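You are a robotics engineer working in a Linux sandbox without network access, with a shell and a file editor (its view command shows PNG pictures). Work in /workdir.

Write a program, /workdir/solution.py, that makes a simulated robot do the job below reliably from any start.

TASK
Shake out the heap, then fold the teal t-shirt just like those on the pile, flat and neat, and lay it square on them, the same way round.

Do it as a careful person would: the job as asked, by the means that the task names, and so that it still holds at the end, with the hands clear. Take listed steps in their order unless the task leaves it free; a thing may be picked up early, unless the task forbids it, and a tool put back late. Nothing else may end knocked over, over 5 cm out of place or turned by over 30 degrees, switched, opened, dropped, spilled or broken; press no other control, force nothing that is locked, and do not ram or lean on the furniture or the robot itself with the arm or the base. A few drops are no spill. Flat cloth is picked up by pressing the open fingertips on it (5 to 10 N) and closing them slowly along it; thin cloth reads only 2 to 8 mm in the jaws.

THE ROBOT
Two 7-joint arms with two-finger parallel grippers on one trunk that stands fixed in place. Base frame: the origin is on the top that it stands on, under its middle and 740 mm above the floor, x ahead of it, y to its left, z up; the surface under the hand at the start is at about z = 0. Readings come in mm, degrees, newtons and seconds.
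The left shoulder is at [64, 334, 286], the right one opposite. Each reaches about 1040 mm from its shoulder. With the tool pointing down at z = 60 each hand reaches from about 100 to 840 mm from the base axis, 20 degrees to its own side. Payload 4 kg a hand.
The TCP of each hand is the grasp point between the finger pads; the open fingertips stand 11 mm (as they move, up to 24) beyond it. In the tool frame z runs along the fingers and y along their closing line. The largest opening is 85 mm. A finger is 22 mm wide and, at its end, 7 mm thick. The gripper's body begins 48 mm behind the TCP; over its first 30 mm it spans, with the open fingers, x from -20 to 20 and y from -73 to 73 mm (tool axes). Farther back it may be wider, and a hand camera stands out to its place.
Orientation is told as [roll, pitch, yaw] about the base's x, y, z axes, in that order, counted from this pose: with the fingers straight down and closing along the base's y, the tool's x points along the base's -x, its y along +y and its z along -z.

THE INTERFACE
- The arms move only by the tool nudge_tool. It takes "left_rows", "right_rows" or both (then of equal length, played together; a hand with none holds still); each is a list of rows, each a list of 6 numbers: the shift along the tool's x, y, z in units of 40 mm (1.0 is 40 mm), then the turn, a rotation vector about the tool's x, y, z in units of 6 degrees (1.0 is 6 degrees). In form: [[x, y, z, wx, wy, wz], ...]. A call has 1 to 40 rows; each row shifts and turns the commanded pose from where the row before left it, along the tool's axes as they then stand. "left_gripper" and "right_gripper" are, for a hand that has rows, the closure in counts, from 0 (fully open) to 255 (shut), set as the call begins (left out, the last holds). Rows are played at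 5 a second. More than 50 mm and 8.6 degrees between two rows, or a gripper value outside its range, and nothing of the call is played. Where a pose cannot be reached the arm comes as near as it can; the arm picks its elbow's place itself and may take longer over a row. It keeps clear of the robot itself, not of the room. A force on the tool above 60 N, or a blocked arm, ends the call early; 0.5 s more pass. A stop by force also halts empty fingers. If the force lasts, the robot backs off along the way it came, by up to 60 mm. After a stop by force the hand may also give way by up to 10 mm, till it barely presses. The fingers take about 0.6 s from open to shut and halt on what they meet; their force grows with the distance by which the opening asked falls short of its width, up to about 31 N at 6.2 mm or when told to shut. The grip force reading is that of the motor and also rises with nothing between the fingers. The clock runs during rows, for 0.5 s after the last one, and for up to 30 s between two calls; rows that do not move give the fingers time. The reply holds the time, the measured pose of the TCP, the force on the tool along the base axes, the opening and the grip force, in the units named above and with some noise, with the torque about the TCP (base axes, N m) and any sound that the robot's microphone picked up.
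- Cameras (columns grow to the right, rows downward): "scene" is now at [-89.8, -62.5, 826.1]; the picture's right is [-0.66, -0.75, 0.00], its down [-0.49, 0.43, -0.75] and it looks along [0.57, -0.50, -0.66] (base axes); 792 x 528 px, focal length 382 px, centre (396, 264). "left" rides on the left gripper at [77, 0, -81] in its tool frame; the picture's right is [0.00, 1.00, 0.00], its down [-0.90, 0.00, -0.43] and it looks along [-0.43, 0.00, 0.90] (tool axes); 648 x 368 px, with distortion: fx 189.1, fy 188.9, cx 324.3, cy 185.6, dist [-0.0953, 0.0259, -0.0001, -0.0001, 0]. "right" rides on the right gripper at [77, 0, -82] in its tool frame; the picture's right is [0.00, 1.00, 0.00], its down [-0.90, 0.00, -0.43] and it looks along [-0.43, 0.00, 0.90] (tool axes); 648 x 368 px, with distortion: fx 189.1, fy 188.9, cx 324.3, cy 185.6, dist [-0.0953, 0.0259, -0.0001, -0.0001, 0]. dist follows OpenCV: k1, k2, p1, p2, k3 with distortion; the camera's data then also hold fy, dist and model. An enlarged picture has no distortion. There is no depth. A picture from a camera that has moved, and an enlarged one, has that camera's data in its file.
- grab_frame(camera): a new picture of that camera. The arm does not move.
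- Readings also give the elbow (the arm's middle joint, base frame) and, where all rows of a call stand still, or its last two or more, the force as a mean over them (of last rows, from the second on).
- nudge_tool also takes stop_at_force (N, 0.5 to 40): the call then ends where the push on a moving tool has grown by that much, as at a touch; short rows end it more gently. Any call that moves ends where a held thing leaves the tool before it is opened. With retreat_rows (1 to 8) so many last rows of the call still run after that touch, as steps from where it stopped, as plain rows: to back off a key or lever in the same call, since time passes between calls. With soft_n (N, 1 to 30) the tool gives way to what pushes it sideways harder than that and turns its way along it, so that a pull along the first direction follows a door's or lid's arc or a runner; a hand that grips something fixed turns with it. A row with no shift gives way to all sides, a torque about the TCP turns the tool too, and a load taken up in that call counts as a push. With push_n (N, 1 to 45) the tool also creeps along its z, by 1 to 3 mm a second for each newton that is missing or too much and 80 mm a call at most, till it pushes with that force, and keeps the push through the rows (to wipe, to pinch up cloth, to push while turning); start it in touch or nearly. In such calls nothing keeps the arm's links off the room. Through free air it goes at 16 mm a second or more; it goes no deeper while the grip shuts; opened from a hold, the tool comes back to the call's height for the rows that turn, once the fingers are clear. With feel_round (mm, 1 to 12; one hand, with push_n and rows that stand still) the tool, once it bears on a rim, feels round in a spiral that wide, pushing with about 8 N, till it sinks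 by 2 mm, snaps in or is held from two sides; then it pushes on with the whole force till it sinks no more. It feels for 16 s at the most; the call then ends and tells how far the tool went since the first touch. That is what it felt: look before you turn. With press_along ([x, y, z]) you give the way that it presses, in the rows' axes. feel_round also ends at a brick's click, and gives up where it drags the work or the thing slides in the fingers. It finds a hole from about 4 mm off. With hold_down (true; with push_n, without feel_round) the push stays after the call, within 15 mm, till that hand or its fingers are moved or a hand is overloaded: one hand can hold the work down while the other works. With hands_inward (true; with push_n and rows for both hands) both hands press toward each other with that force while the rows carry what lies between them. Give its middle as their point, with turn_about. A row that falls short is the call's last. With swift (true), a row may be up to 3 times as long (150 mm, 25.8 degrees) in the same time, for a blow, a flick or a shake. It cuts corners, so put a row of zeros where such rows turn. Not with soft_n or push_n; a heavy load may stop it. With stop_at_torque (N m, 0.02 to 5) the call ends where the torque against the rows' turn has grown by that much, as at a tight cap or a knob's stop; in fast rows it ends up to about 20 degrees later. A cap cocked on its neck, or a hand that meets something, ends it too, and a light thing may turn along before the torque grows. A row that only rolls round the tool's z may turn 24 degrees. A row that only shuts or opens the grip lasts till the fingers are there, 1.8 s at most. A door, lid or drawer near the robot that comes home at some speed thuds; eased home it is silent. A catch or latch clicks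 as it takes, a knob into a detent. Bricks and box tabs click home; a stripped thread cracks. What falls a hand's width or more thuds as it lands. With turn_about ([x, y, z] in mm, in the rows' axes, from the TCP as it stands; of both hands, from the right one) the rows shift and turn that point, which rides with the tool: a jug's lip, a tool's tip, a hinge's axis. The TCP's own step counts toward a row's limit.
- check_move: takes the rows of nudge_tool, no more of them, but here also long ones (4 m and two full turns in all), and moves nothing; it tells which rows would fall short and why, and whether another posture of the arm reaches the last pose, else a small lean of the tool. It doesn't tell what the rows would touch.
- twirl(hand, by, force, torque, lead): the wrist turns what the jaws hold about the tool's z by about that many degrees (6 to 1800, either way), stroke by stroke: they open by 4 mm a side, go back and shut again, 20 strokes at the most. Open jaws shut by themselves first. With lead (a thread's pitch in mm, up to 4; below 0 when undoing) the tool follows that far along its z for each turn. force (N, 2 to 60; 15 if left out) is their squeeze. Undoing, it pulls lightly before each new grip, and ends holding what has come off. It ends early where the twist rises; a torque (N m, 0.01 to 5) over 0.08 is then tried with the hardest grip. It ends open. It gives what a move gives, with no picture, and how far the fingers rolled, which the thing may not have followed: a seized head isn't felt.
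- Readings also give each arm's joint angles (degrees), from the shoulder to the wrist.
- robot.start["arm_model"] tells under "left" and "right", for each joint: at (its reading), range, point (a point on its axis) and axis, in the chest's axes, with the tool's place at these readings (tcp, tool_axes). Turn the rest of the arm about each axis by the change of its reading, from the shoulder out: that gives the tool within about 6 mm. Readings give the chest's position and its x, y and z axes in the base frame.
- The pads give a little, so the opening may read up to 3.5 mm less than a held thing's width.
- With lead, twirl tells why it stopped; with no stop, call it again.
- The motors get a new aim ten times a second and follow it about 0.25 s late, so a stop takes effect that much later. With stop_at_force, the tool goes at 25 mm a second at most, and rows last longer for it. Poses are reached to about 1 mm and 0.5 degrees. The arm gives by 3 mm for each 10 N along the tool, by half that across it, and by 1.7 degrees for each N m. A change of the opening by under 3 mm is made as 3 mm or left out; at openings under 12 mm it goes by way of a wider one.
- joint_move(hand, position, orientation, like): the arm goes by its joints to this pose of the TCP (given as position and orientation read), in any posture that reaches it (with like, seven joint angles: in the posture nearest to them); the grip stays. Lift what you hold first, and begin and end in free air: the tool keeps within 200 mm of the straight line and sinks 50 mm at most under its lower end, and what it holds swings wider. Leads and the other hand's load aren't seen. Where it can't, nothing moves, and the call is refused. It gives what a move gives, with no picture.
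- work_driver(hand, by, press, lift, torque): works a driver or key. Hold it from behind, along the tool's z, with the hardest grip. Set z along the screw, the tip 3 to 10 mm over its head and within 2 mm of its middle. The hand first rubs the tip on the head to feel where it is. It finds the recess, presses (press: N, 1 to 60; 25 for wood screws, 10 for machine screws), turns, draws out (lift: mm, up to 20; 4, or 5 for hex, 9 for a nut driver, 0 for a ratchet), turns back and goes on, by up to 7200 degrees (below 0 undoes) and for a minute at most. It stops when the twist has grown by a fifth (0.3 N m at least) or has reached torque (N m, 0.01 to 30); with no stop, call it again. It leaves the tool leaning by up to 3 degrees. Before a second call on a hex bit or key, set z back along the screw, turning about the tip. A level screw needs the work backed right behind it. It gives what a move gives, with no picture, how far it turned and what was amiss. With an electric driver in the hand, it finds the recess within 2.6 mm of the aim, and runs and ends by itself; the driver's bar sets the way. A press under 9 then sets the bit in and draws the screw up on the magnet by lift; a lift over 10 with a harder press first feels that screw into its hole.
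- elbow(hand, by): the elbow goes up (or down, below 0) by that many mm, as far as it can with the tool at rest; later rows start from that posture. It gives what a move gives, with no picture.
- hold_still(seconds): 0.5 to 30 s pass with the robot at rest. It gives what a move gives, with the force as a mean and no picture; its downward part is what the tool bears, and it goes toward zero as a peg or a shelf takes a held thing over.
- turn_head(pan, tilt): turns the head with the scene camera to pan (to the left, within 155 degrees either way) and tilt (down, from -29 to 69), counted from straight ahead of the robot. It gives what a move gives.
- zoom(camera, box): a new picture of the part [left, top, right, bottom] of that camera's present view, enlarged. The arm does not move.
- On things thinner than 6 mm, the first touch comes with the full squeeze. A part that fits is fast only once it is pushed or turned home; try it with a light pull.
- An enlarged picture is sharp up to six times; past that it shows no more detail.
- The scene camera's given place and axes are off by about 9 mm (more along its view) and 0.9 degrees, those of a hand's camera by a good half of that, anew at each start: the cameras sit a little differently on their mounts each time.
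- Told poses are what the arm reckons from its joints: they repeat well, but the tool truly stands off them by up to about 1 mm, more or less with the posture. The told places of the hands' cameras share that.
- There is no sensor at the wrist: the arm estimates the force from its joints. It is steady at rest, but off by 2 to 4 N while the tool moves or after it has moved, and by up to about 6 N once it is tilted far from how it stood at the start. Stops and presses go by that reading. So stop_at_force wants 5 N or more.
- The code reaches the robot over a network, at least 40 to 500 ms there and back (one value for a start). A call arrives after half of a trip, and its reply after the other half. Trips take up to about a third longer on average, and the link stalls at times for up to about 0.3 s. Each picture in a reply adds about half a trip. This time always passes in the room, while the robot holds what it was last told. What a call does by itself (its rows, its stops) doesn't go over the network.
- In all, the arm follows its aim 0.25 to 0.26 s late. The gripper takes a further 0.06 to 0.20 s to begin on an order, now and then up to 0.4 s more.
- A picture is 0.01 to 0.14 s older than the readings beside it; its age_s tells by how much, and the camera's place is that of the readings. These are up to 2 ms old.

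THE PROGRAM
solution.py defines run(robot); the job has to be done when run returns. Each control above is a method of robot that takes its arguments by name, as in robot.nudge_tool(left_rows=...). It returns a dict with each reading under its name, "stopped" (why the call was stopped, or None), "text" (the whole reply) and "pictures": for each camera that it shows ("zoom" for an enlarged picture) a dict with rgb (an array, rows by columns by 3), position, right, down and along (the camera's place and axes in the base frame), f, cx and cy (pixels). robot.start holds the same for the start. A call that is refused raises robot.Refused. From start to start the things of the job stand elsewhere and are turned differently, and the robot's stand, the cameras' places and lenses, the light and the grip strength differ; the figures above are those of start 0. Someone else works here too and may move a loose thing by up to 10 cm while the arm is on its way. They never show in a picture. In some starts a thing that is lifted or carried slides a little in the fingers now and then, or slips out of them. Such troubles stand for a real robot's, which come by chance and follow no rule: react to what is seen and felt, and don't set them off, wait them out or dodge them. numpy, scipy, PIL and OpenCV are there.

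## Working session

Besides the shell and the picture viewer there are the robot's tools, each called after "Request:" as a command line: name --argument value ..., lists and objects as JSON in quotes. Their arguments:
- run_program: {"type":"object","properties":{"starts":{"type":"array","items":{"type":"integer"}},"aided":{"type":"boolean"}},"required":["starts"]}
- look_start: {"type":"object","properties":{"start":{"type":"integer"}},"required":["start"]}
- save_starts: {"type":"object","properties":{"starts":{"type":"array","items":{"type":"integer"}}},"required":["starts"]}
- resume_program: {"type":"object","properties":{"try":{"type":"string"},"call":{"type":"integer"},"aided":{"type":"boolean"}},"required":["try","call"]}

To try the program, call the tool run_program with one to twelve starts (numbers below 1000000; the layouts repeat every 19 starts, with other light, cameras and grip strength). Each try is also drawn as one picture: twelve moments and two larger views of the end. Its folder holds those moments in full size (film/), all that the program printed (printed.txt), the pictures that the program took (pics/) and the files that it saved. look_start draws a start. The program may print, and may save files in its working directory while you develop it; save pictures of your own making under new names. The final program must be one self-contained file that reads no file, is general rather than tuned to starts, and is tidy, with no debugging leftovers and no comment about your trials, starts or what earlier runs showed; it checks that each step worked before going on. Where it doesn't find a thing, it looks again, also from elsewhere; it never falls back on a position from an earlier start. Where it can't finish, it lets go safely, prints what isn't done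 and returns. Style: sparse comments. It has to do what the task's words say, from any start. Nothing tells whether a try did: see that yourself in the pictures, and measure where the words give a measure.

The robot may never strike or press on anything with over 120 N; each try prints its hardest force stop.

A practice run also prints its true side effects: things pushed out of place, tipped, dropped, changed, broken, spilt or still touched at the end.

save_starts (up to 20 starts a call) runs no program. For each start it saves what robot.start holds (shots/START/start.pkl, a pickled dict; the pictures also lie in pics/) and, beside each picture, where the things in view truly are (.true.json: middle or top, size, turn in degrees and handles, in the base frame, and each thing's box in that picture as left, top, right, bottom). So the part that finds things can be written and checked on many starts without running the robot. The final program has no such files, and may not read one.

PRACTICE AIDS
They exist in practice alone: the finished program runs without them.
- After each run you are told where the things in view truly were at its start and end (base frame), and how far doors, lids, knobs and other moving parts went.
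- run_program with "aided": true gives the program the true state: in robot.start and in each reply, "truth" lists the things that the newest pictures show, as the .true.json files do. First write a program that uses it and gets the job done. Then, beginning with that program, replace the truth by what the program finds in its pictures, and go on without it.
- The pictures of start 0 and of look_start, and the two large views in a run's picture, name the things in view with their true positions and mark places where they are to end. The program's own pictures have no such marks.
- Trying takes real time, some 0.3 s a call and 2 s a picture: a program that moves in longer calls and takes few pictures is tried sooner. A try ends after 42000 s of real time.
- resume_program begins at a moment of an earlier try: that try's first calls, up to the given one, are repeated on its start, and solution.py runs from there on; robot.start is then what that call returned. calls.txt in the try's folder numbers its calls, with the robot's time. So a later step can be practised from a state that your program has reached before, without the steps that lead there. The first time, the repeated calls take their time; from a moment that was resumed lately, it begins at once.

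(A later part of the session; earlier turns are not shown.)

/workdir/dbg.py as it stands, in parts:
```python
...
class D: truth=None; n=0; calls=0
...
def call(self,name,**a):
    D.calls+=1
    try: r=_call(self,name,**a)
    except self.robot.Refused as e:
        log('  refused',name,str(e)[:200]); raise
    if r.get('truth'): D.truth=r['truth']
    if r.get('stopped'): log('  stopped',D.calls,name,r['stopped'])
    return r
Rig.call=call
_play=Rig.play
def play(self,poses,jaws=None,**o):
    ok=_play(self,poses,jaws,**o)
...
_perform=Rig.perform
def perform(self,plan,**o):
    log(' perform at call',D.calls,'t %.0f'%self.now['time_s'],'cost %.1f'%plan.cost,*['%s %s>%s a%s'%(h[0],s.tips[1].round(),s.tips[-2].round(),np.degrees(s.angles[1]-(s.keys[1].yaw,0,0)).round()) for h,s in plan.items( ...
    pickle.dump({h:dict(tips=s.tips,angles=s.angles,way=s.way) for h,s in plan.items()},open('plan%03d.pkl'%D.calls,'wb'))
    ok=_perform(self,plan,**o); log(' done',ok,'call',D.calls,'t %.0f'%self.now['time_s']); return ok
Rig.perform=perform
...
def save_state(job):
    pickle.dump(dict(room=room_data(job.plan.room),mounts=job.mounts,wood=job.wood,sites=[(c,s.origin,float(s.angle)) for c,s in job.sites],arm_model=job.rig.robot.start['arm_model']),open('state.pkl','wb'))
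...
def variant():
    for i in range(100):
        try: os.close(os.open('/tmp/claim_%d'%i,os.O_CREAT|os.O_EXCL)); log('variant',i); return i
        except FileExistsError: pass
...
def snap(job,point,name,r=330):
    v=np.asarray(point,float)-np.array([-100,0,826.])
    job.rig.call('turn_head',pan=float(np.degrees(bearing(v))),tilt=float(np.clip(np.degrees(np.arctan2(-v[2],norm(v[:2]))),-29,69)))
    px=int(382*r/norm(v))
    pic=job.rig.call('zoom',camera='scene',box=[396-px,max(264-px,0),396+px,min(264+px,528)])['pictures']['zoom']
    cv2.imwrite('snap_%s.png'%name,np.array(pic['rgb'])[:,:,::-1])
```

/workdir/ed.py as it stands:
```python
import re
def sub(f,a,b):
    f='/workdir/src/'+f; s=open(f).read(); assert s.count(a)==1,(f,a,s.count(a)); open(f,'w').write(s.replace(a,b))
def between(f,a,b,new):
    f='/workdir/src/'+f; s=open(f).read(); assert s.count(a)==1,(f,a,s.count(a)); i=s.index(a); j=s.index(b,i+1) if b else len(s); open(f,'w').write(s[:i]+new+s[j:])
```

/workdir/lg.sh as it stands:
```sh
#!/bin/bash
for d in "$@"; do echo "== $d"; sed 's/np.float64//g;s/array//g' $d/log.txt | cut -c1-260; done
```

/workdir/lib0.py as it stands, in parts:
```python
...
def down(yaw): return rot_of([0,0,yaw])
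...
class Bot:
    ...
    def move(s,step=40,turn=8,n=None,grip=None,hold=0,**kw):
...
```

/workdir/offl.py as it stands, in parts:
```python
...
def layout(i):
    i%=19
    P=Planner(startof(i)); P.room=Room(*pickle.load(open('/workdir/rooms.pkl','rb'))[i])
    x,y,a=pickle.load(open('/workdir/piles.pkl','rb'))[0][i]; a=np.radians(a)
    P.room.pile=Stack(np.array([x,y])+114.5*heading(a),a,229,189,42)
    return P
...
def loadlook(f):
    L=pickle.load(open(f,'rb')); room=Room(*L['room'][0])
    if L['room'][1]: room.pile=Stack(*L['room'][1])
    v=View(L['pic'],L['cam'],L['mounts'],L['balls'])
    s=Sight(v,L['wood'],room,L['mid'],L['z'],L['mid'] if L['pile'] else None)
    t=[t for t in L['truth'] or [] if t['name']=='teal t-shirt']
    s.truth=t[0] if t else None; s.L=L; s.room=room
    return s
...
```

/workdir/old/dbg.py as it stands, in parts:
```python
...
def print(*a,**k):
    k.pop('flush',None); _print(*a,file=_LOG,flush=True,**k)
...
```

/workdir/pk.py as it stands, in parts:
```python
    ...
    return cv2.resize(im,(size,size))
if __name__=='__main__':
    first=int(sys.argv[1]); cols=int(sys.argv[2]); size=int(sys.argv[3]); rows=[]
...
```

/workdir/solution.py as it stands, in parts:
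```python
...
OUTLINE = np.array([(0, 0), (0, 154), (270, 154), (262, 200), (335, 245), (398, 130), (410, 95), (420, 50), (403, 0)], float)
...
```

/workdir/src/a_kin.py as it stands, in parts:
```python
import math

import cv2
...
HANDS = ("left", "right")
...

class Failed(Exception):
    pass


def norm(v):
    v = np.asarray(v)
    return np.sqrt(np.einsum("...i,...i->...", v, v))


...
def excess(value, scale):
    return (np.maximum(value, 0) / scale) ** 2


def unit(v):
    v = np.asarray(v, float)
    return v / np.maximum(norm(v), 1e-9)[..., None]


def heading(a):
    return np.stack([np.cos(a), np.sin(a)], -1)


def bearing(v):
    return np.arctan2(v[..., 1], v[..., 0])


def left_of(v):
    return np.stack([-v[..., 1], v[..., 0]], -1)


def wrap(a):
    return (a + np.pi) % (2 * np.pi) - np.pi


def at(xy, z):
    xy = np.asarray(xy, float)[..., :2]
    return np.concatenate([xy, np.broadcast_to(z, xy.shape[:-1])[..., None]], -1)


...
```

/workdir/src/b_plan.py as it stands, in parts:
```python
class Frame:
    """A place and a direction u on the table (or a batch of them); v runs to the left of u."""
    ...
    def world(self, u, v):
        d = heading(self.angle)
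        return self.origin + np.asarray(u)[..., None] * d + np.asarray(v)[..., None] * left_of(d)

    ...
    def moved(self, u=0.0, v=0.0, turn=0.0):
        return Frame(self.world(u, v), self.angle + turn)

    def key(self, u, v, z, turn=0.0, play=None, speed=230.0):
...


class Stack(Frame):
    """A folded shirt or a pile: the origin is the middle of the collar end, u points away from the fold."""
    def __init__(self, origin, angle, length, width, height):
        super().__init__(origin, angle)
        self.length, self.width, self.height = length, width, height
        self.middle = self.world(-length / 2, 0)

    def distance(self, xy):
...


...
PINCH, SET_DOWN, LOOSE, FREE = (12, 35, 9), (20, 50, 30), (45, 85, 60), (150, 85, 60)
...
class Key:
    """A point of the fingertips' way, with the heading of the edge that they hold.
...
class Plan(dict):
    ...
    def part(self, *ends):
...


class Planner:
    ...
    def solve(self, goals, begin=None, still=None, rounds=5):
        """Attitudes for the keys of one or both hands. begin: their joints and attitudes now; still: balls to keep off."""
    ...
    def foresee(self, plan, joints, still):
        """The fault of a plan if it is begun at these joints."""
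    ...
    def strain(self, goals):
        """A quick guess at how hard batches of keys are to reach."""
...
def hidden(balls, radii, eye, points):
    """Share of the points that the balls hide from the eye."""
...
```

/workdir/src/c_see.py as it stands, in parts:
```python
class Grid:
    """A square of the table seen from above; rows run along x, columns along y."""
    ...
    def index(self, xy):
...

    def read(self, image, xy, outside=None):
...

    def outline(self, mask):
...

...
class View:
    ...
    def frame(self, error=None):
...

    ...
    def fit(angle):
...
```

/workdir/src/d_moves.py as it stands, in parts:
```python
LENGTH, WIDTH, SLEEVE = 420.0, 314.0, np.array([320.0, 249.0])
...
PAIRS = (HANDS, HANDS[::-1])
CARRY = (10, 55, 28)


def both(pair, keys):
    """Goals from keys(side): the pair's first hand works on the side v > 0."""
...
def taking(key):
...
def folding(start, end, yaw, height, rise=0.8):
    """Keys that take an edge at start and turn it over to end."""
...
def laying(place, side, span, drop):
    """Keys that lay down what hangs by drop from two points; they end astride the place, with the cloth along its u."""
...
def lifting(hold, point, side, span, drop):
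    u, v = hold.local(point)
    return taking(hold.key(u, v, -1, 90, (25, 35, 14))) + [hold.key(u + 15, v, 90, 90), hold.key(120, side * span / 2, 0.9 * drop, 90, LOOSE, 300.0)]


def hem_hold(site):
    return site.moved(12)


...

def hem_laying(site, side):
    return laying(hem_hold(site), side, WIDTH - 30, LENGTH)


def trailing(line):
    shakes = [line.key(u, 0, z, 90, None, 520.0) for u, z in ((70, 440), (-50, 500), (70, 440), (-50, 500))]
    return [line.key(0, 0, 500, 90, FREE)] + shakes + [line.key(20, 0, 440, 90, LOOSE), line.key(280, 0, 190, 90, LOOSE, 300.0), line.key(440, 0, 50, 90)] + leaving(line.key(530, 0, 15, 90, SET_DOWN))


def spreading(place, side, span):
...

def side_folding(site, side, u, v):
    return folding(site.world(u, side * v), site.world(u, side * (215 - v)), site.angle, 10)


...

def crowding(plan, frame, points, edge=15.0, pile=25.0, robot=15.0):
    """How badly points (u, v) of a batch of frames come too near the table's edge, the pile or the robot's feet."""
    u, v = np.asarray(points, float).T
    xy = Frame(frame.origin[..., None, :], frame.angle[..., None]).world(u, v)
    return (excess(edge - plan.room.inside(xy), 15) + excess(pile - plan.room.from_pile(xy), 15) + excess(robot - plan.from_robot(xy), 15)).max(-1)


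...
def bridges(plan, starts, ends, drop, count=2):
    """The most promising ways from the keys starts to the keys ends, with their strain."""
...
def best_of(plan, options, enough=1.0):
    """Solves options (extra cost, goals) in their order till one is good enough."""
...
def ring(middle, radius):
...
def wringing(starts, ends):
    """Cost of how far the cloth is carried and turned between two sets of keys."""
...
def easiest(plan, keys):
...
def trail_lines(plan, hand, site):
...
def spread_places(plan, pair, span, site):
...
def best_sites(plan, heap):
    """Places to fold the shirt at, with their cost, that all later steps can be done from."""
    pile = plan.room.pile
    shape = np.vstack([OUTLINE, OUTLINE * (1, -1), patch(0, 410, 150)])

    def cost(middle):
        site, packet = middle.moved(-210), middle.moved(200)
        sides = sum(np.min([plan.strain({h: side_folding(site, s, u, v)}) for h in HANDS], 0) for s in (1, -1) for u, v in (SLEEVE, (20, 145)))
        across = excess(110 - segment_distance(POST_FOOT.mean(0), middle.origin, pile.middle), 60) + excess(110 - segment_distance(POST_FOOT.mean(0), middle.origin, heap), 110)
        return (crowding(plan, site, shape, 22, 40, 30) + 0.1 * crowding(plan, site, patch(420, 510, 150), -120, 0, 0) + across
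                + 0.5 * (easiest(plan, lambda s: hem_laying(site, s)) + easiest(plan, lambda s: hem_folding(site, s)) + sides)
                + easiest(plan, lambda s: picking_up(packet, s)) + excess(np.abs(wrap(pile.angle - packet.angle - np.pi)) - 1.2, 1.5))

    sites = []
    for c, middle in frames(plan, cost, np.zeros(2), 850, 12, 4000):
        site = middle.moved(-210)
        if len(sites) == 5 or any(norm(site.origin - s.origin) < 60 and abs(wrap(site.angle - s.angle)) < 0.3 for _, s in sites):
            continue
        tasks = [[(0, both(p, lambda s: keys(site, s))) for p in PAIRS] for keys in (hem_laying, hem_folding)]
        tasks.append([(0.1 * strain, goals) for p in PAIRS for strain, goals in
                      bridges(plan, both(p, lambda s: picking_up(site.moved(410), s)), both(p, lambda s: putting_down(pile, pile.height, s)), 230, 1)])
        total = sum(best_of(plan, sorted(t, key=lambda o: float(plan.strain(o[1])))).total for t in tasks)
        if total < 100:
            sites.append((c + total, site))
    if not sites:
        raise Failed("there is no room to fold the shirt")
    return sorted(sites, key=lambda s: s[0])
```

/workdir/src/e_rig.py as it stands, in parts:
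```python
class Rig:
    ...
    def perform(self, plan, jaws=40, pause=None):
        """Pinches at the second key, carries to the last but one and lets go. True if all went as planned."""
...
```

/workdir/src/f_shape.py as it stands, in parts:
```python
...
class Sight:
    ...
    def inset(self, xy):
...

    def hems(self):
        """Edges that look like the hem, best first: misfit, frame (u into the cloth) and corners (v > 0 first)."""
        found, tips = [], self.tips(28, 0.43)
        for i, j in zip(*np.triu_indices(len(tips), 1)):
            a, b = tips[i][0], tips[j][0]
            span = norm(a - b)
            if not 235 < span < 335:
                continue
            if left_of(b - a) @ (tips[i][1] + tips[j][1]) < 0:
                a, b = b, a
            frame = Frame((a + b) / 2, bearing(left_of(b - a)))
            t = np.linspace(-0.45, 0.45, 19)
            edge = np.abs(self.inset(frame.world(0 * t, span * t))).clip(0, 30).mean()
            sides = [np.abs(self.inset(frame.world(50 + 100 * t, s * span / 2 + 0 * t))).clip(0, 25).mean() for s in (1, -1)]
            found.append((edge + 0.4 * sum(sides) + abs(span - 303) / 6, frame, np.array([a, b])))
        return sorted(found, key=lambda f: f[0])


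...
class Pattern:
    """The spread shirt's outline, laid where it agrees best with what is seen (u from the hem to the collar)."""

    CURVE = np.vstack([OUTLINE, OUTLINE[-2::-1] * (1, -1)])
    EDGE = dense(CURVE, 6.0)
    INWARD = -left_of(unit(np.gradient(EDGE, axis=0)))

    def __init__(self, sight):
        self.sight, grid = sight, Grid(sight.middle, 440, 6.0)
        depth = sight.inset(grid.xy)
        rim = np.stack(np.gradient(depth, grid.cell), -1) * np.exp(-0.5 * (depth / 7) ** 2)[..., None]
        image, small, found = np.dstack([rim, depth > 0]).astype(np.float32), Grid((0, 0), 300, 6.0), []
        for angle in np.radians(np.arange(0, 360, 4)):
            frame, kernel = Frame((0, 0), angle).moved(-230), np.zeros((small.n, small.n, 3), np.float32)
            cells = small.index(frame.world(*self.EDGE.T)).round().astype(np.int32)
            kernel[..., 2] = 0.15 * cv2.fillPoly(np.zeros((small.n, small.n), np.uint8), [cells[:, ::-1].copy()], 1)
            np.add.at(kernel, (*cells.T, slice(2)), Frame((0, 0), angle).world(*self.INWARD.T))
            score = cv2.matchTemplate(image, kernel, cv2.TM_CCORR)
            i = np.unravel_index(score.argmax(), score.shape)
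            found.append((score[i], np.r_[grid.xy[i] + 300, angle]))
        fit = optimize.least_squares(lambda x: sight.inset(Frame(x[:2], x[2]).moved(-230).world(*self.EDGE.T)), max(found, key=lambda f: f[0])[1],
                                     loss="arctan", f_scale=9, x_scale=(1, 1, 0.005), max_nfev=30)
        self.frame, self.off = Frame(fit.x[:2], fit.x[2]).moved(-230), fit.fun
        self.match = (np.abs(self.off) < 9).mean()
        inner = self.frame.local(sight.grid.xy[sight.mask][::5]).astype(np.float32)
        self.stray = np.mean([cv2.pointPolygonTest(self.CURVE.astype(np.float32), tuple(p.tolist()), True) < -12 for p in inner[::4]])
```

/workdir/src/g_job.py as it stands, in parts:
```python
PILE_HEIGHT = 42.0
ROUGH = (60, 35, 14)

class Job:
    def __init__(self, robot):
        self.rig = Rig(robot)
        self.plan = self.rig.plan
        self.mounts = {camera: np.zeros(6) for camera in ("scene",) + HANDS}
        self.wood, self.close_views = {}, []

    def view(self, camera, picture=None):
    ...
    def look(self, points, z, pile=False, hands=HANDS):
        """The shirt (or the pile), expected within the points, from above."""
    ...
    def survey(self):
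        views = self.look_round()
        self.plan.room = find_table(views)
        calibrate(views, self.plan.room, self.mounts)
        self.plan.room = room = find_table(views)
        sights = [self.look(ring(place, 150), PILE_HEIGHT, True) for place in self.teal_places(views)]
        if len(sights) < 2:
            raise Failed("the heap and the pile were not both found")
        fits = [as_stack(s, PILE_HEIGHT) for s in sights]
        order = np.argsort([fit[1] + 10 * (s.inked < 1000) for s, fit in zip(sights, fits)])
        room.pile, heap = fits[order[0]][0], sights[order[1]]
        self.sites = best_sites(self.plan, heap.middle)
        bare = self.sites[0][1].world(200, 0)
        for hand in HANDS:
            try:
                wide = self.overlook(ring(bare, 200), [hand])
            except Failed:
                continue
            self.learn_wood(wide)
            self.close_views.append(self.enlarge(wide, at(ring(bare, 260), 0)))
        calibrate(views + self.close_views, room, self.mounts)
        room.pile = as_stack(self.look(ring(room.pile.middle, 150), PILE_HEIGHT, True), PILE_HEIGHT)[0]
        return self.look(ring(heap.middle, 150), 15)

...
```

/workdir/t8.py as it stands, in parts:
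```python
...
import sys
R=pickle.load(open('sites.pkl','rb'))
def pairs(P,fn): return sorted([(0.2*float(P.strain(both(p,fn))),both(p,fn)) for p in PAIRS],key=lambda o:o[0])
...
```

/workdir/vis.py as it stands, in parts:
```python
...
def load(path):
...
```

```bash
cd /workdir && python3 - <<'EOF'
from ed import *
between('d_moves.py','def hem_hold(site)','def trailing','''def hem_laying(site, side):
    return laying(site.moved(12), side, WIDTH - 30, LENGTH)


''')
between('d_moves.py','def side_folding','def crowding','''def side_folding(frame, side, u, v, end, height):
    return folding(frame.world(u, side * v), frame.world(u, side * end), frame.angle + np.pi * (side < 0), height)


def hem_folding(hem, side, span=130, end=345):
    return folding(hem.world(12, side * span / 2), hem.world(end, side * span / 2), hem.angle + np.pi / 2, 22)


def picking_up(fold, side, span=140):
    v = side * span / 2
    return taking(fold.key(P['inset'], v, 0, 90, PINCH)) + [fold.key(40, v, 110, 90), fold.key(150, v, 300, 90, LOOSE)]


def putting_down(fold, side, floor, span=140):
    v = side * span / 2
    return [fold.key(225 + P['drag'], v, floor + 250, 90, LOOSE), fold.key(110 + 0.7 * P['drag'], v, floor + 120, 90, None, 150.0),
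            fold.key(45, v, floor + 45, 90, None, 130.0), fold.key(6, v, floor + 16, 90, SET_DOWN, 100.0), fold.key(-10, v, floor + 115, 90)]


def turning_over(pair, fold, goal, floor, span=140):
    """The two ends of the way of a folded shirt that is taken at its fold and laid on its other face."""
    return both(pair, lambda s: picking_up(fold, s, span)), both(pair[::-1], lambda s: putting_down(goal, s, floor, span))


''')
sub('d_moves.py','CARRY = (10, 55, 28)','CARRY = (10, 55, 28)\nP = dict(inset=8, drag=70, hem=86, jaws=44)')
sub('d_moves.py','''        site, packet = middle.moved(-210), middle.moved(200)
        sides = sum(np.min([plan.strain({h: side_folding(site, s, u, v)}) for h in HANDS], 0) for s in (1, -1) for u, v in (SLEEVE, (20, 145)))''',
'''        site = middle.moved(-210)
        sides = sum(np.min([plan.strain({h: side_folding(site, s, u, v, 215 - v, 10)}) for h in HANDS], 0) for s in (1, -1) for u, v in (SLEEVE, (20, 145)))''')
sub('d_moves.py','easiest(plan, lambda s: picking_up(packet, s)) + excess(np.abs(wrap(pile.angle - packet.angle - np.pi)) - 1.2, 1.5))','easiest(plan, lambda s: picking_up(middle, s)) + excess(np.abs(wrap(pile.angle - site.angle - np.pi)) - 1.2, 1.5))')
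sub('d_moves.py','''for p in PAIRS for strain, goals in
                      bridges(plan, both(p, lambda s: picking_up(site.moved(410), s)), both(p, lambda s: putting_down(pile, pile.height, s)), 230, 1)])''',
'''for p in PAIRS for strain, goals in
                      bridges(plan, *turning_over(p, site.moved(200), pile.fold, pile.height), 230, 1)])''')
sub('b_plan.py','self.middle = self.world(-length / 2, 0)','self.middle, self.fold = self.world(-length / 2, 0), self.moved(-length)')
EOF
cat > t_sites.py <<'EOF'
from offl import *
import sys
from multiprocessing import Pool
heaps=pickle.load(open('piles.pkl','rb'))[1]
def one(i):
    Pl=layout(i); t=time.time(); pile=Pl.room.pile
    try: S=best_sites(Pl,np.array(heaps[i][:2],float))
    except Failed: S=[]
    put=[]
    for p in PAIRS:
        r=Pl.solve(both(p,lambda s: putting_down(pile.fold,s,42)),rounds=7); put.append('%.1f/%.1f'%(r.cost,r.fault)+str([np.degrees(s.angles[-2][1]*np.cos(s.angles[-2][0]-s.keys[-2].yaw)).round() for s in r.values()]).replace('np.float64',''))
    return i,S,'%d pile %s %.0f put %s | %s  %.0fs'%(i,pile.middle.round(),np.degrees(pile.angle),put,[(round(float(c),1),*f.world(210,0).round().astype(int).tolist(),int(np.degrees(f.angle))) for c,f in S[:3]],time.time()-t)
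if __name__=='__main__':
    with Pool(2) as p: R=p.map(one,range(19),1)
    for r in R: print(r[2])
    pickle.dump({i:[(c,f.origin,float(f.angle)) for c,f in S] for i,S,_ in R},open('sites.pkl','wb'))
EOF
OMP_NUM_THREADS=1 python3 t_sites.py
```

```text
0 pile [420.  12.] 249 put ['0.1/0.0[(2.0), (-7.0)]', '0.0/0.0[(5.0), (-10.0)]'] | [(2.5, 550, -291, 17), (2.8, 444, -368, 7), (3.8, 502, -326, -161)]  9s
1 pile [207. -36.] 224 put ['0.1/0.0[(6.0), (-11.0)]', '0.0/0.0[(13.0), (-4.0)]'] | [(4.0, 395, -273, 27), (9.4, -285, -29, 115), (10.6, -325, 284, -164)]  28s
2 pile [348. 332.] -175 put ['1.7/0.0[(10.0), (34.0)]', '0.0/0.0[(12.0), (2.0)]'] | [(1.2, 334, -33, -11), (1.8, 312, -111, -39), (1.9, 295, -34, -79)]  7s
3 pile [332. 282.] -152 put ['0.5/0.0[(2.0), (9.0)]', '0.1/0.0[(6.0), (0.0)]'] | [(1.3, 331, -44, -8), (1.7, 311, -97, -31), (2.1, 341, -118, 110)]  8s
4 pile [392. -25.] 149 put ['0.4/0.0[(31.0), (13.0)]', '0.0/0.0[(6.0), (-10.0)]'] | [(6.4, 358, 326, 1), (6.4, 350, -356, -180), (7.1, 354, 353, -180)]  18s
5 pile [-179.  240.] -93 put ['0.6/0.0[(-21.0), (-39.0)]', '0.7/0.0[(12.0), (-10.0)]'] | [(3.4, -404, -45, 173), (4.3, -423, -105, 150), (4.7, -424, 1, 143)]  10s
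6 pile [246.   3.] 214 put ['0.2/0.0[(16.0), (-2.0)]', '0.1/0.0[(9.0), (-8.0)]'] | [(1.4, 459, -281, 28), (2.8, 433, -385, 12), (3.7, 472, -330, -174)]  9s
7 pile [364. 169.] 216 put ['0.2/0.0[(2.0), (3.0)]', '0.0/0.0[(2.0), (-4.0)]'] | [(1.3, 502, -135, 15), (2.1, 412, -239, 25), (4.1, 441, -223, 189)]  10s
8 pile [-162.  186.] -108 put ['0.7/0.0[(-6.0), (-26.0)]', '0.9/0.0[(-2.0), (-27.0)]'] | [(3.8, -404, -98, -189), (4.3, -425, -115, 159), (5.2, -436, -90, 135)]  13s
9 pile [366. -37.] 150 put ['0.2/0.0[(28.0), (11.0)]', '0.0/0.0[(3.0), (-13.0)]'] | [(6.3, 345, 339, -2), (6.9, 345, 340, 178), (7.0, 342, -418, -4)]  10s
10 pile [219. 219.] -120 put ['0.3/0.0[(20.0), (10.0)]', '0.4/0.0[(39.0), (23.0)]'] | [(1.3, 445, -68, 39), (1.6, 430, -84, 12), (2.1, 435, -86, -31)]  7s
11 pile [255. -22.] 204 put ['0.2/0.0[(4.0), (2.0)]', '0.1/0.0[(7.0), (-1.0)]'] | [(2.2, 426, -300, 14), (5.8, 489, -274, -136), (6.8, 449, -346, -160)]  18s
12 pile [ 371. -113.] 158 put ['0.2/0.0[(20.0), (8.0)]', '0.0/0.0[(3.0), (-4.0)]'] | [(5.3, 259, 205, 37), (5.8, 349, 307, -6), (6.0, 356, 195, 8)]  14s
13 pile [395.  -2.] 221 put ['0.2/0.0[(7.0), (-8.0)]', '0.0/0.0[(5.0), (-13.0)]'] | [(2.2, 501, -310, 13), (3.5, 603, -283, 23), (3.7, 479, -417, 19)]  9s
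14 pile [-146.  184.] -83 put ['4.1/0.3[(-18.0), (-50.0)]', '1.1/0.0[(17.0), (-8.0)]'] | [(5.1, -419, -105, 162), (5.3, -462, -27, 186), (5.3, -406, -74, 139)]  15s
15 pile [393. 273.] 170 put ['0.9/0.0[(14.0), (30.0)]', '0.0/0.0[(7.0), (-1.0)]'] | [(1.9, 314, -67, -20), (2.5, 304, -132, -47), (2.8, 330, -121, 110)]  9s
16 pile [-179.  235.] -80 put ['0.5/0.0[(-16.0), (-33.0)]', '1.0/0.0[(7.0), (-9.0)]'] | [(2.9, -409, -61, -186), (4.0, -420, -95, 145), (4.6, -430, 8, 138)]  13s
17 pile [-186.  212.] -88 put ['0.6/0.0[(-17.0), (-25.0)]', '1.4/0.0[(20.0), (7.0)]'] | [(3.1, -412, -77, -189), (4.9, -438, -87, 132), (5.9, -424, -180, -189)]  13s
18 pile [362. 158.] 179 put ['0.4/0.0[(4.0), (11.0)]', '0.0/0.0[(0.0), (-8.0)]'] | [(3.5, 288, -152, -25), (5.1, 301, -230, -53), (5.9, 332, -246, 15)]  10s
```

```bash
cd /workdir && python3 - <<'EOF'
from ed import *
between('f_shape.py','    def hems(self)',None,'''    def corner(self, frame, direction, low, high):
        """The outline's outermost point along a direction, between u = low and high, and a place to pinch it (both as u, v)."""
        local = frame.local(self.outline)
        i = (local @ unit(direction) - 3 * np.abs(local[:, 0] - local[:, 0].clip(low, high))).argmax()
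        cloth = self.grid.xy[self.mask & (norm(self.grid.xy - self.outline[i]) < 40)]
        return local[i], local[i] + 19 * unit(frame.local(cloth.mean(0)) - local[i])

    def side(self, frame, side, low, high):
        """How far the outline lies out from the frame's middle line on one side, between u = low and high."""
        u, v = frame.local(self.outline).T
        there = (u > low) & (u < high) & (v * side > 0)
        return np.median(v[there] * side) if there.any() else 0.0


def as_stack(sight, height, angle=None):
    """The seen thing as a folded shirt; without an angle, its print is taken to lie away from the collar."""
    (x, y), (a, b), turn = cv2.minAreaRect(sight.outline.astype(np.float32))
    middle, turn = np.array([x, y]), np.radians(turn)
    if angle is None:
        angle = bearing(middle - sight.grid.xy[sight.ink].mean(0)) if sight.inked > 300 else turn + np.pi / 2 * (b > a)
    angle = turn + np.pi / 2 * np.round(wrap(angle - turn) / (np.pi / 2))
    for last in (False, False, True):
        u, v = Frame(middle, angle).local(sight.outline).T
        lines = np.array([np.polyfit(u[side], v[side], 1) for side in ((np.abs(u) < 0.7 * u.max()) & (v * s > 0) for s in (1, -1))])
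        angle += 0 if last else np.arctan(lines[:, 0].mean())
    fold, collar = np.median(u[(np.abs(v) < 0.7 * v.max()) & (u < 0)]), np.percentile(u, 99)
    stack = Stack(Frame(middle, angle).world(collar, lines[:, 1].mean()), angle, collar - fold, lines[0, 1] - lines[1, 1], height)
    stack.misfit, stack.stray = np.abs(stack.distance(sight.outline)).mean(), stack.distance(sight.outline).max()
    return stack


def dense(points, step=8.0):
    along = np.r_[0, np.cumsum(norm(np.diff(points, axis=0)))]
    return np.stack([np.interp(np.arange(0, along[-1], step), along, c) for c in points.T], -1)


class Pattern:
    """The spread shirt's outline, laid where it agrees best with what is seen (u from the hem to the collar).

    With a frame to start from, only the part of the outline where keep(u, v) holds is fitted.
    """

    EDGE = dense(np.vstack([OUTLINE, OUTLINE[-2::-1] * (1, -1)]), 6.0)
    INWARD = -left_of(unit(np.gradient(EDGE, axis=0)))

    def __init__(self, sight, frame=None, keep=None):
        self.sight, self.edge = sight, self.EDGE if keep is None else self.EDGE[keep(*self.EDGE.T)]
        x = self.rough(sight) if frame is None else np.r_[frame.world(230, 0), frame.angle]
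        for scale in (9,) if frame is None else (30, 9):
            x = optimize.least_squares(lambda x: sight.inset(Frame(x[:2], x[2]).moved(-230).world(*self.edge.T)), x,
                                       loss="arctan", f_scale=scale, x_scale=(1, 1, 0.005), max_nfev=30).x
        self.frame = Frame(x[:2], x[2]).moved(-230)
        points = self.frame.world(*self.edge.T)
        self.off = sight.inset(points) * (sight.grid.read(sight.unknown.astype(np.float32), points) < 0.5)
        self.match = (np.abs(self.off) < 9).mean()
        self.face_up = (self.frame.local(sight.grid.xy[sight.ink])[:, 0] < 250).sum() * sight.grid.cell ** 2 > 250

    def rough(self, sight):
        grid, small, found = Grid(sight.middle, 440, 6.0), Grid((0, 0), 300, 6.0), []
        depth = sight.inset(grid.xy)
        rim = np.stack(np.gradient(depth, grid.cell), -1) * np.exp(-0.5 * (depth / 7) ** 2)[..., None]
        image = np.dstack([rim, depth > 0]).astype(np.float32)
        for angle in np.radians(np.arange(0, 360, 4)):
            frame, kernel = Frame((0, 0), angle).moved(-230), np.zeros((small.n, small.n, 3), np.float32)
            cells = small.index(frame.world(*self.EDGE.T)).round().astype(np.int32)
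            kernel[..., 2] = 0.15 * cv2.fillPoly(np.zeros((small.n, small.n), np.uint8), [cells[:, ::-1].copy()], 1)
            np.add.at(kernel, (*cells.T, slice(2)), Frame((0, 0), angle).world(*self.INWARD.T))
            score = cv2.matchTemplate(image, kernel, cv2.TM_CCORR)
            i = np.unravel_index(score.argmax(), score.shape)
            found.append((score[i], np.r_[grid.xy[i] + 300, angle]))
        return max(found, key=lambda f: f[0])[1]

    def flaw(self, where=lambda u, v: u >= 0):
        """How far the seen outline is off the pattern at most."""
        return np.abs(self.off[where(*self.edge.T)]).max()

    def corners(self, side):
        """The hem's corner and the sleeve's tip on one side: where to pinch each, and how far it is from its place."""
        found = (self.sight.corner(self.frame, (-0.7, side), -60, 130), self.sight.corner(self.frame, (0.3, side), 220, 440))
        return [(grip, norm(point - place * (1, side))) for (point, grip), place in zip(found, (OUTLINE[1], SLEEVE))]
''')
sub('g_job.py','''        order = np.argsort([fit[1] + 10 * (s.inked < 1000) for s, fit in zip(sights, fits)])
        room.pile, heap = fits[order[0]][0], sights[order[1]]''','''        order = np.argsort([fit.misfit + 10 * (s.inked < 1000) for s, fit in zip(sights, fits)])
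        room.pile, heap = fits[order[0]], sights[order[1]]''')
between('g_job.py','        room.pile = as_stack(self.look(ring(room.pile.middle',None,'''        self.find_pile()
        self.find(heap.middle, 150, 15)

    def find_pile(self):
        room = self.plan.room
        room.pile = as_stack(self.look(ring(room.pile.middle, 150), PILE_HEIGHT, True), PILE_HEIGHT)

    def find(self, middle, reach=260, z=8):
        self.sight = self.look(ring(middle, reach), z)

    def choose(self, options):
        """The best plan among options (cost, goals) that the arms can follow, or None."""
        best = best_of(self.plan, sorted(options, key=lambda o: o[0]))
        return best if best and best.fault == 0 else None

    def connect(self, ways, drop):
        """The best plan that joins one of the ways (cost, first keys, last keys) through the air."""
        ways = sorted(ways, key=lambda w: w[0] + 0.5 * float(self.plan.strain(w[1]) + self.plan.strain(w[2])) + wringing(*w[1:]))
        return self.choose([(cost + 0.3 * strain, goals) for cost, start, end in ways[:5] for strain, goals in bridges(self.plan, start, end, drop)])

    def carry(self, ways, drop, jaws):
        """Takes the shirt along one of the ways and looks at it again. False if there is no way."""
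        plan = self.connect(ways, drop)
        if plan:
            last = len(next(iter(ways[0][2].values())))
            done = self.rig.perform(plan, jaws, -last)
            self.find(np.mean([s.tips[-5:, :2] for s in plan.values()], (0, 1)) if done else self.sight.middle)
        return bool(plan)

    def trail(self):
        """Lifts the shirt by a tip, shakes it and trails it out on the table."""
        plan, ways = self.plan, []
        for hand in HANDS:
            lines = trail_lines(plan, hand, self.sites[0][1])
            for point, inward, share in self.sight.tips():
                key = Key(at(point + 16 * inward, 0), bearing(inward) + np.pi / 2, ROUGH)
                start = {hand: taking(key) + [Key(at(point + 50 * inward, 330), key.yaw, FREE, 300.0)]}
                ways += [(cost + 12 * share + plan.rng.random(), start, {hand: trailing(line)}) for cost, line in lines]
        return self.carry(ways, 500, 45)

    def stretch(self):
        """Lifts the shirt by two far tips and lays it down between them."""
        tips = self.sight.tips()
        a, b = min(itertools.product(tips, tips), key=lambda t: 10 * (t[0][2] + t[1][2]) - norm(t[0][0] - t[1][0]) / 40)
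        span, across = norm(a[0] - b[0]) - 30, bearing(a[0] - b[0]) + np.pi / 2
        if span < 340:
            return False
        keys, ways = [Key(at(p + 16 * inward, 0), bearing(inward) + np.pi / 2, ROUGH) for p, inward, _ in (a, b)], []
        for pair in PAIRS:
            for cost, place in spread_places(self.plan, pair, span, self.sites[0][1]):
                ways += [(cost, {h: taking(k) + [Key(at(k.tip, 260), across + np.pi * round((k.yaw - across) / np.pi), LOOSE, 300.0)] for h, k in zip(hands, keys)},
                          both(pair, lambda s: spreading(place, s, span))) for hands in PAIRS]
        return self.carry(ways, 350, 45)

    def hang(self, frame, grips, flip):
        """Lifts the shirt by two points (u, v) of its frame, so that it hangs out, and lays it on a site, turned over or not."""
        way = left_of(grips[1] - grips[0])
        edge = Frame(grips.mean(0), bearing(way * np.sign(way @ ((230, 0) - grips[0]))))
        hold, mirror = frame.moved(*edge.origin, edge.angle), -1 if flip else 1
        span, drop = norm(way) + 3, edge.local(Pattern.EDGE)[:, 0].max() + 12
        points = dict(zip(np.sign(edge.local(grips)[:, 1]), frame.world(*grips.T)))
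        landing = (Pattern.EDGE[::8] + 60 * heading(edge.angle)) * (1, mirror)
        ways = []
        for cost, site in self.sites:
            place = site.moved(edge.origin[0], mirror * edge.origin[1], mirror * edge.angle)
            ways += [(0.5 * (cost + crowding(self.plan, site, landing, -80, 10, 10)), both(pair, lambda s: lifting(hold, points[s], s, span, drop)),
                      both(pair[::mirror], lambda s: laying(place, s, span, drop))) for pair in PAIRS]
        return self.carry(ways, drop, 40)

    def rehang(self, shape, tried):
        """Hangs the shirt by the edge that leaves its flaws free to fall out."""
        corners, flap = {s: shape.corners(s) for s in (1, -1)}, shape.flaw(lambda u, v: u > 400) > 35
        holds = {}
        for s, ((hem, missing), (sleeve, _)) in corners.items():
            if missing < 50 and norm(hem - sleeve) > 220:
                holds[s] = min(shape.flaw(lambda u, v: v * s > 120) / 15, 3) + 2 * flap, [hem, sleeve]
        if max(c[0][1] for c in corners.values()) < 45:
            holds[0] = 1.0 if flap else 4.0, [c[0][0] for c in corners.values()]
        face = -1 if shape.face_up else 1
        options = [(cost + 2.0 * (flip != shape.face_up) + 0.5 * flip + 1.2 * tried[-3:].count(edge * face), edge, flip)
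                   for edge, (cost, _) in holds.items() for flip in (False, True)]
        for _, edge, flip in sorted(options):
            if self.hang(shape.frame, np.array(holds[edge][1]), flip):
                tried.append(edge * face)
                return True
        return False

    def spread(self):
        """Shakes the shirt out till it lies flat, face down, where it can be folded."""
        tried, last = [], None
        for attempt in range(P.get('attempts', 30)):
            shape = Pattern(self.sight) if self.sight.area > 75000 else None
            if shape and shape.match > 0.38:
                roomy = crowding(self.plan, shape.frame, Pattern.EDGE[::6], -5, 10, 0) < 1
                if last and roomy and not shape.face_up and shape.flaw() < 20 + 2 * max(len(tried) - 3, 0):
                    return shape
                if self.rehang(shape, tried):
                    last = self.rehang
                    continue
            moves = [self.stretch, self.trail] if last not in (None, self.stretch) else [self.trail, self.stretch]
            last = next((move for move in moves if move()), None)
        raise Failed("the shirt could not be spread out flat")

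    def turn_in(self, frame, side, corners, height):
        """Folds corners (u, v, where v is to end) over, with both hands if the arms allow it, else only the last."""
        keys = [side_folding(frame, side, *corner, height) for corner in corners]
        for options in ([dict(zip(pair, keys)) for pair in PAIRS if len(keys) == 2], [{h: keys[-1]} for h in HANDS]):
            plan = self.choose([(0.3 * float(self.plan.strain(goals)), goals) for goals in options])
            if plan:
                return self.rig.perform(plan)
        raise Spoilt("a side is out of reach")

    def fold_sides(self, frame):
        """Folds both sides in; gives the strip."""
        full = half = np.array([P['hem'], WIDE / 2])
        for side, height in ((1, 10), (-1, 20)):
            for attempt in range(5):
                corners = []
                for (grip, missing), flat in zip(Pattern(self.sight, frame, lambda u, v: (v < 60) & ((v * side > -60) | (side > 0)) if attempt else u >= 0).corners(side) if False else self.outer(frame, side), (142, 232)):
                    pass
''')
EOF
```

```text
(no output)
```

```bash
cd /workdir && python3 - <<'EOF'
from ed import *
sub('a_kin.py','import math\n','import itertools\nimport math\n')
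sub('a_kin.py','''class Failed(Exception):
    pass
''','''class Failed(Exception):
    """The job cannot go on."""


class Spoilt(Exception):
    """The shirt has to be spread out anew."""
''')
between('f_shape.py','    def corner(self, frame','    def side(self','''    def corners(self, frame, side):
        """The outermost points of the hem and of the sleeve on one side, each with a place to pinch it (as u, v)."""
        local, found = frame.local(self.outline), []
        for direction, low, high in (((-0.7, side), -60, 130), ((0.3, side), 220, 440)):
            i = (local @ unit(direction) - 3 * np.abs(local[:, 0] - local[:, 0].clip(low, high))).argmax()
            cloth = self.grid.xy[self.mask & (norm(self.grid.xy - self.outline[i]) < 40)]
            found.append((local[i], local[i] + 19 * unit(frame.local(cloth.mean(0)) - local[i])))
        return found

    def fit(self, frame, points, scales=(30, 9)):
        """The frame near the given one in which the points (u, v) lie on the outline."""
        x = np.r_[frame.world(230, 0), frame.angle]
        for scale in scales:
            x = optimize.least_squares(lambda x: self.inset(Frame(x[:2], x[2]).moved(-230).world(*points.T)), x,
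                                       loss="arctan", f_scale=scale, x_scale=(1, 1, 0.005), max_nfev=30).x
        return Frame(x[:2], x[2]).moved(-230)

''')
between('f_shape.py','''    """The spread shirt's outline, laid''','    def rough','''    """The spread shirt's outline, laid where it agrees best with what is seen (u from the hem to the collar)."""

    EDGE = dense(np.vstack([OUTLINE, OUTLINE[-2::-1] * (1, -1)]), 6.0)
    INWARD = -left_of(unit(np.gradient(EDGE, axis=0)))

    def __init__(self, sight):
        self.frame = sight.fit(self.rough(sight), self.EDGE, [9])
        points = self.frame.world(*self.EDGE.T)
        self.off = sight.inset(points) * (sight.grid.read(sight.unknown.astype(np.float32), points) < 0.5)
        self.match = (np.abs(self.off) < 9).mean()
        self.face_up = (self.frame.local(sight.grid.xy[sight.ink])[:, 0] < 250).sum() * sight.grid.cell ** 2 > 250

''')
sub('f_shape.py','found.append((score[i], np.r_[grid.xy[i] + 300, angle]))\n        return max(found, key=lambda f: f[0])[1]','found.append((score[i], Frame(grid.xy[i] + 300, angle).moved(-230)))\n        return max(found, key=lambda f: f[0])[1]')
between('f_shape.py','        return np.abs(self.off[where(*self.edge.T)])',None,'''        return np.abs(self.off[where(*self.EDGE.T)]).max()
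''')
between('g_job.py','        corners, flap = {s: shape.corners','        face = ','''        flap, holds, hems = shape.flaw(lambda u, v: u > 400) > 35, {}, []
        for s in (1, -1):
            (corner, hem), (_, sleeve) = self.sight.corners(shape.frame, s)
            if norm(corner - OUTLINE[1] * (1, s)) < 50:
                hems.append(hem)
                if norm(hem - sleeve) > 220:
                    holds[s] = min(shape.flaw(lambda u, v: v * s > 120) / 15, 3) + 2 * flap, [hem, sleeve]
        if len(hems) == 2:
            holds[0] = 1.0 if flap else 4.0, hems
''')
between('g_job.py','    def fold_sides',None,'''    def fold_sides(self, frame):
        """Folds both sides in, a little further at the hem, which will lie hidden. Gives the strip."""
        line = half = np.array([P['hem'], self.size[1] / 2])
        known = Pattern.EDGE[Pattern.EDGE[:, 1] < 60]
        for side, height in ((1, 10), (-1, 20)):
            for attempt in range(5):
                corners = []
                for (point, (u, v)), limit, flat in zip(self.sight.corners(frame, side), line, (142, 232)):
                    if side * point[1] > limit + 28:
                        slack = (flat - side * v) / 2 if abs(flat - side * v) < 30 else 0
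                        corners.append((u, side * v, 2 * limit + 25 - side * v - slack))
                if not corners or attempt == 4:
                    break
                self.turn_in(frame, side, corners, height)
                self.find(frame.world(210, 0))
                frame = self.sight.fit(frame, known)
            got = np.array([self.sight.side(frame, side, *zone) for zone in ((20, 130), (230, 360))])
            log('side', side, 'line', line, 'got', got)
            if corners or np.abs(got - line).max() > P.get('slip', 18):
                raise Spoilt("a side did not fold straight")
            line = half - (got - half) / 2
            known = np.vstack([known[known[:, 1] > -60], dense(np.stack([(75, 295), got], -1))])
        return as_stack(self.sight, 20, frame.angle)

    def fold_hem(self, strip):
        """Folds the hem up toward the collar. Gives the folded shirt, which lies face down."""
        sides = [self.sight.side(strip.fold, s, 10, 70) for s in (1, -1)]
        hem, end = strip.fold.moved(0, (sides[0] - sides[1]) / 2), 2 * (strip.length - P.get('length', 224)) - 58
        log('strip', strip.length, strip.width, strip.misfit, strip.stray, 'sides', sides, 'end', end)
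        ways = [both(pair, lambda s: hem_folding(hem, s, sum(sides) - 44, end)) for pair in PAIRS]
        for attempt in range(2):
            plan = self.choose([(0.3 * float(self.plan.strain(goals)), goals) for goals in ways])
            if plan:
                self.rig.perform(plan)
                self.find(strip.world(-110, 0), 200, 18)
                packet = as_stack(self.sight, 35, strip.angle)
                log('packet', packet.length, packet.width, packet.misfit, packet.stray)
                if np.abs(np.array([packet.length, packet.width]) - self.size).max() < 30 and packet.stray < 20:
                    return packet
                break
        raise Spoilt("the hem did not fold up neatly")

    def put_on_pile(self, packet):
        """Lifts the folded shirt by its fold and lays it on the pile, face up."""
        self.find_pile()
        pile, span = self.plan.room.pile, packet.width - 46
        goal = pile.fold.moved((pile.length - packet.length) / 2)
        plan = self.connect([(0, *turning_over(pair, packet.fold, goal, pile.height, span)) for pair in PAIRS] * 2, 230)
        if not plan:
            raise Spoilt("the pile is out of reach")
        return self.rig.perform(plan, P['jaws'], -5)
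''')
sub('g_job.py','self.wood, self.close_views = {}, []','self.wood, self.close_views = {}, []\n        self.size = np.array([229.0, 189.0])')
sub('g_job.py','ROUGH = (60, 35, 14)','ROUGH = (60, 35, 9)')
sub('d_moves.py','(25, 35, 14)','(25, 35, 9)')
s=open('dbg.py').read()
s=s.replace("""    if r.get('stopped'): log('  stopped',D.calls,name,r['stopped'])
""","""    if r.get('stopped'): log('  stopped',D.calls,name,r['stopped'])
    for l in str(r.get('text','')).split('\\n'):
        if 'leant' in l: log('  LEANT',D.calls,l[:200])
""")
s=s.replace("def perform(self,plan,**o):","def perform(self,plan,*a,**o):").replace("ok=_perform(self,plan,**o)","ok=_perform(self,plan,*a,**o)")
s+='''
def traced(cls,name):
    f=getattr(cls,name)
    def g(self,*a,**k):
        log('>',name,*[np.round(x) if isinstance(x,(np.ndarray,list)) and name!='rehang' else x for x in a if isinstance(x,(np.ndarray,list,bool,int,float))]); t=time.time()
        r=f(self,*a,**k)
        if r is False: log('<',name,'False %.0fs'%(time.time()-t))
        return r
    setattr(cls,name,g)
for n in ('trail','stretch','hang','turn_in','fold_sides','fold_hem','put_on_pile'): traced(Job,n)
traced(Rig,'solve_on')
_pat=Pattern.__init__
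def pat(self,sight):
    _pat(self,sight); log(' pattern match %.2f flaw %.0f collar %.0f sides %.0f %.0f up %s'%(self.match,self.flaw(),self.flaw(lambda u,v:u>400),self.flaw(lambda u,v:v>120),self.flaw(lambda u,v:v<-120),self.face_up),self.frame.world(210,0).round(),np.degrees(self.frame.angle).round())
Pattern.__init__=pat
'''
open('dbg.py','w').write(s)
EOF
cat > exp.py <<'EOF'
@guarded
def run(robot):
    V=variant()
    P.update(drag=(70,130)[V%2],hem=(88,80)[V//2%2],attempts=11,slip=25); log('P',P)
    job=Job(robot)
    job.survey(); save_state(job)
    p=job.plan.room.pile
    log('pile',p.middle,np.degrees(p.angle).round(1),round(p.length),round(p.width))
    log('sites',[(round(c,1),f.world(210,0).round(),np.degrees(f.angle).round()) for c,f in job.sites])
    shape=job.spread()
    strip=job.fold_sides(shape.frame)
    packet=job.fold_hem(strip)
    job.put_on_pile(packet)
    s=job.look(ring(p.middle,150),58,True)
    r=as_stack(s,70,p.angle); log('end',r.length,r.width,r.misfit,r.stray,p.local(r.middle)+(p.length/2,0),np.degrees(wrap(r.angle-p.angle)))
    log([t for t in D.truth if 'teal' in t['name']])
    snap(job,at(p.middle,50),'end',170)
EOF
./mk.sh; cat > t_pol.py <<'EOF'
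from offl import *
def log(*a): print(*a)
class Fake(Job):
    def __init__(s,i,sight):
        s.plan=layout(i); s.sight=sight; s.size=np.array([229.,189]); s.rig=s
        s.sites=[(c,Frame(o,a)) for c,o,a in pickle.load(open('sites.pkl','rb'))[i]]
    def perform(s,plan,*a): print('   perform cost %.1f'%plan.cost,*['%s %s>%s'%(h[0],x.tips[1].round(),x.tips[-2].round()) for h,x in plan.items()]); s.last=plan; return True
    def find(s,*a): pass
for i,k in ((3,8),(1,8),(1,11),(5,7),(7,9),(10,8),(2,6),(2,5)):
    s=loadlook('runs/028_start%d/look%02d.pkl'%(i,k)); j=Fake(i,s); t=time.time(); print(i,k)
    if s.area>75000:
        sh=Pattern(s); tr=[]; print(' ',sh.match,sh.flaw(),sh.face_up,j.rehang(sh,tr),tr,time.time()-t)
        if i==3:
            try: j.fold_sides(sh.frame)
            except Spoilt as e: print(e)
    else: print(j.stretch(),j.trail(),time.time()-t)
    p=j.last.part(1,None).part(-5,None); print('  foresee',j.plan.foresee(j.last,{h:x.way[0] for h,x in j.last.items()},None))
EOF
python3 t_pol.py
```

```text
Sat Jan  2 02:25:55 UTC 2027
3 8
   perform cost 1.0 r [ 118. -147.   -1.]>[ 539. -256.    8.] l [ 404. -288.   -1.]>[516.  66.   8.]
  0.9743589743589743 14.964558712793004 False True [-1] 0.9546475410461426
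   perform cost 0.0 r [174. 115.   0.]>[162.  46.  10.] l [479. 165.   0.]>[436. -82.  10.]
   perform cost 0.0 r [174. 115.   0.]>[162.  43.  10.] l [479. 165.   0.]>[435. -85.  10.]
   perform cost 0.0 r [174. 115.   0.]>[162.  43.  10.] l [479. 165.   0.]>[435. -85.  10.]
   perform cost 0.0 r [174. 115.   0.]>[162.  43.  10.] l [479. 165.   0.]>[435. -85.  10.]Traceback (most recent call last):
  File "/workdir/t_pol.py", line 14, in <module>
    try: j.fold_sides(sh.frame)
         ~~~~~~~~~~~~^^^^^^^^^^
  File "/workdir/src/g_job.py", line 234, in fold_sides
    log('side', side, 'line', line, 'got', got)
    ^^^
NameError: name 'log' is not defined
```

```bash
cd /workdir && sed -i '1a def log(*a): print(*a)' offl.py && python3 t_pol.py 2>&1 | tail -26
```

```text
1 11
   perform cost 1.0 l [374. -54.  -1.]>[ 591. -420.    8.] r [ 189. -254.   -1.]>[ 320. -467.    8.]
  0.6886446886446886 37.15190107764033 True True [-1] 6.356605768203735
  foresee 0.0
5 7
   perform cost 0.3 r [-262. -199.   -1.]>[-247. -210.    8.] l [-206.   77.   -1.]>[-197.   70.    8.]
  0.63003663003663 98.41408972110207 False True [0] 0.8978064060211182
  foresee 0.0
7 9
   perform cost 0.6 l [485. -42.  -1.]>[ 604. -398.    8.] r [194.  67.  -1.]>[ 294. -447.    8.]
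  0.989010989010989 13.300994922341921 True True [-1] 0.9264819622039795
  foresee 0.0
10 8
   perform cost 0.3 r [ 413. -306.   -1.]>[ 376. -296.    8.] l [ 666. -174.   -1.]>[ 641. -180.    8.]
  0.7032967032967034 36.15177196409224 False True [-1] 0.9489877223968506
  foresee 0.0
2 6
   perform cost 0.2 l [  60. -179.    0.]>[  45. -143.   15.] r [ 399. -362.    0.]>[ 382. -327.   15.]
   perform cost 0.3 r [  60. -179.    0.]>[ 55. 151.  15.]
True True 1.4687466621398926
  foresee 0.0
2 5
   perform cost 0.2 r [ 397. -326.    0.]>[ 385. -329.   15.] l [283.  47.   0.]>[  42. -141.   15.]
   perform cost 0.3 r [282.  46.   0.]>[156.  89.  15.]
True True 1.4897112846374512
  foresee 0.0
```

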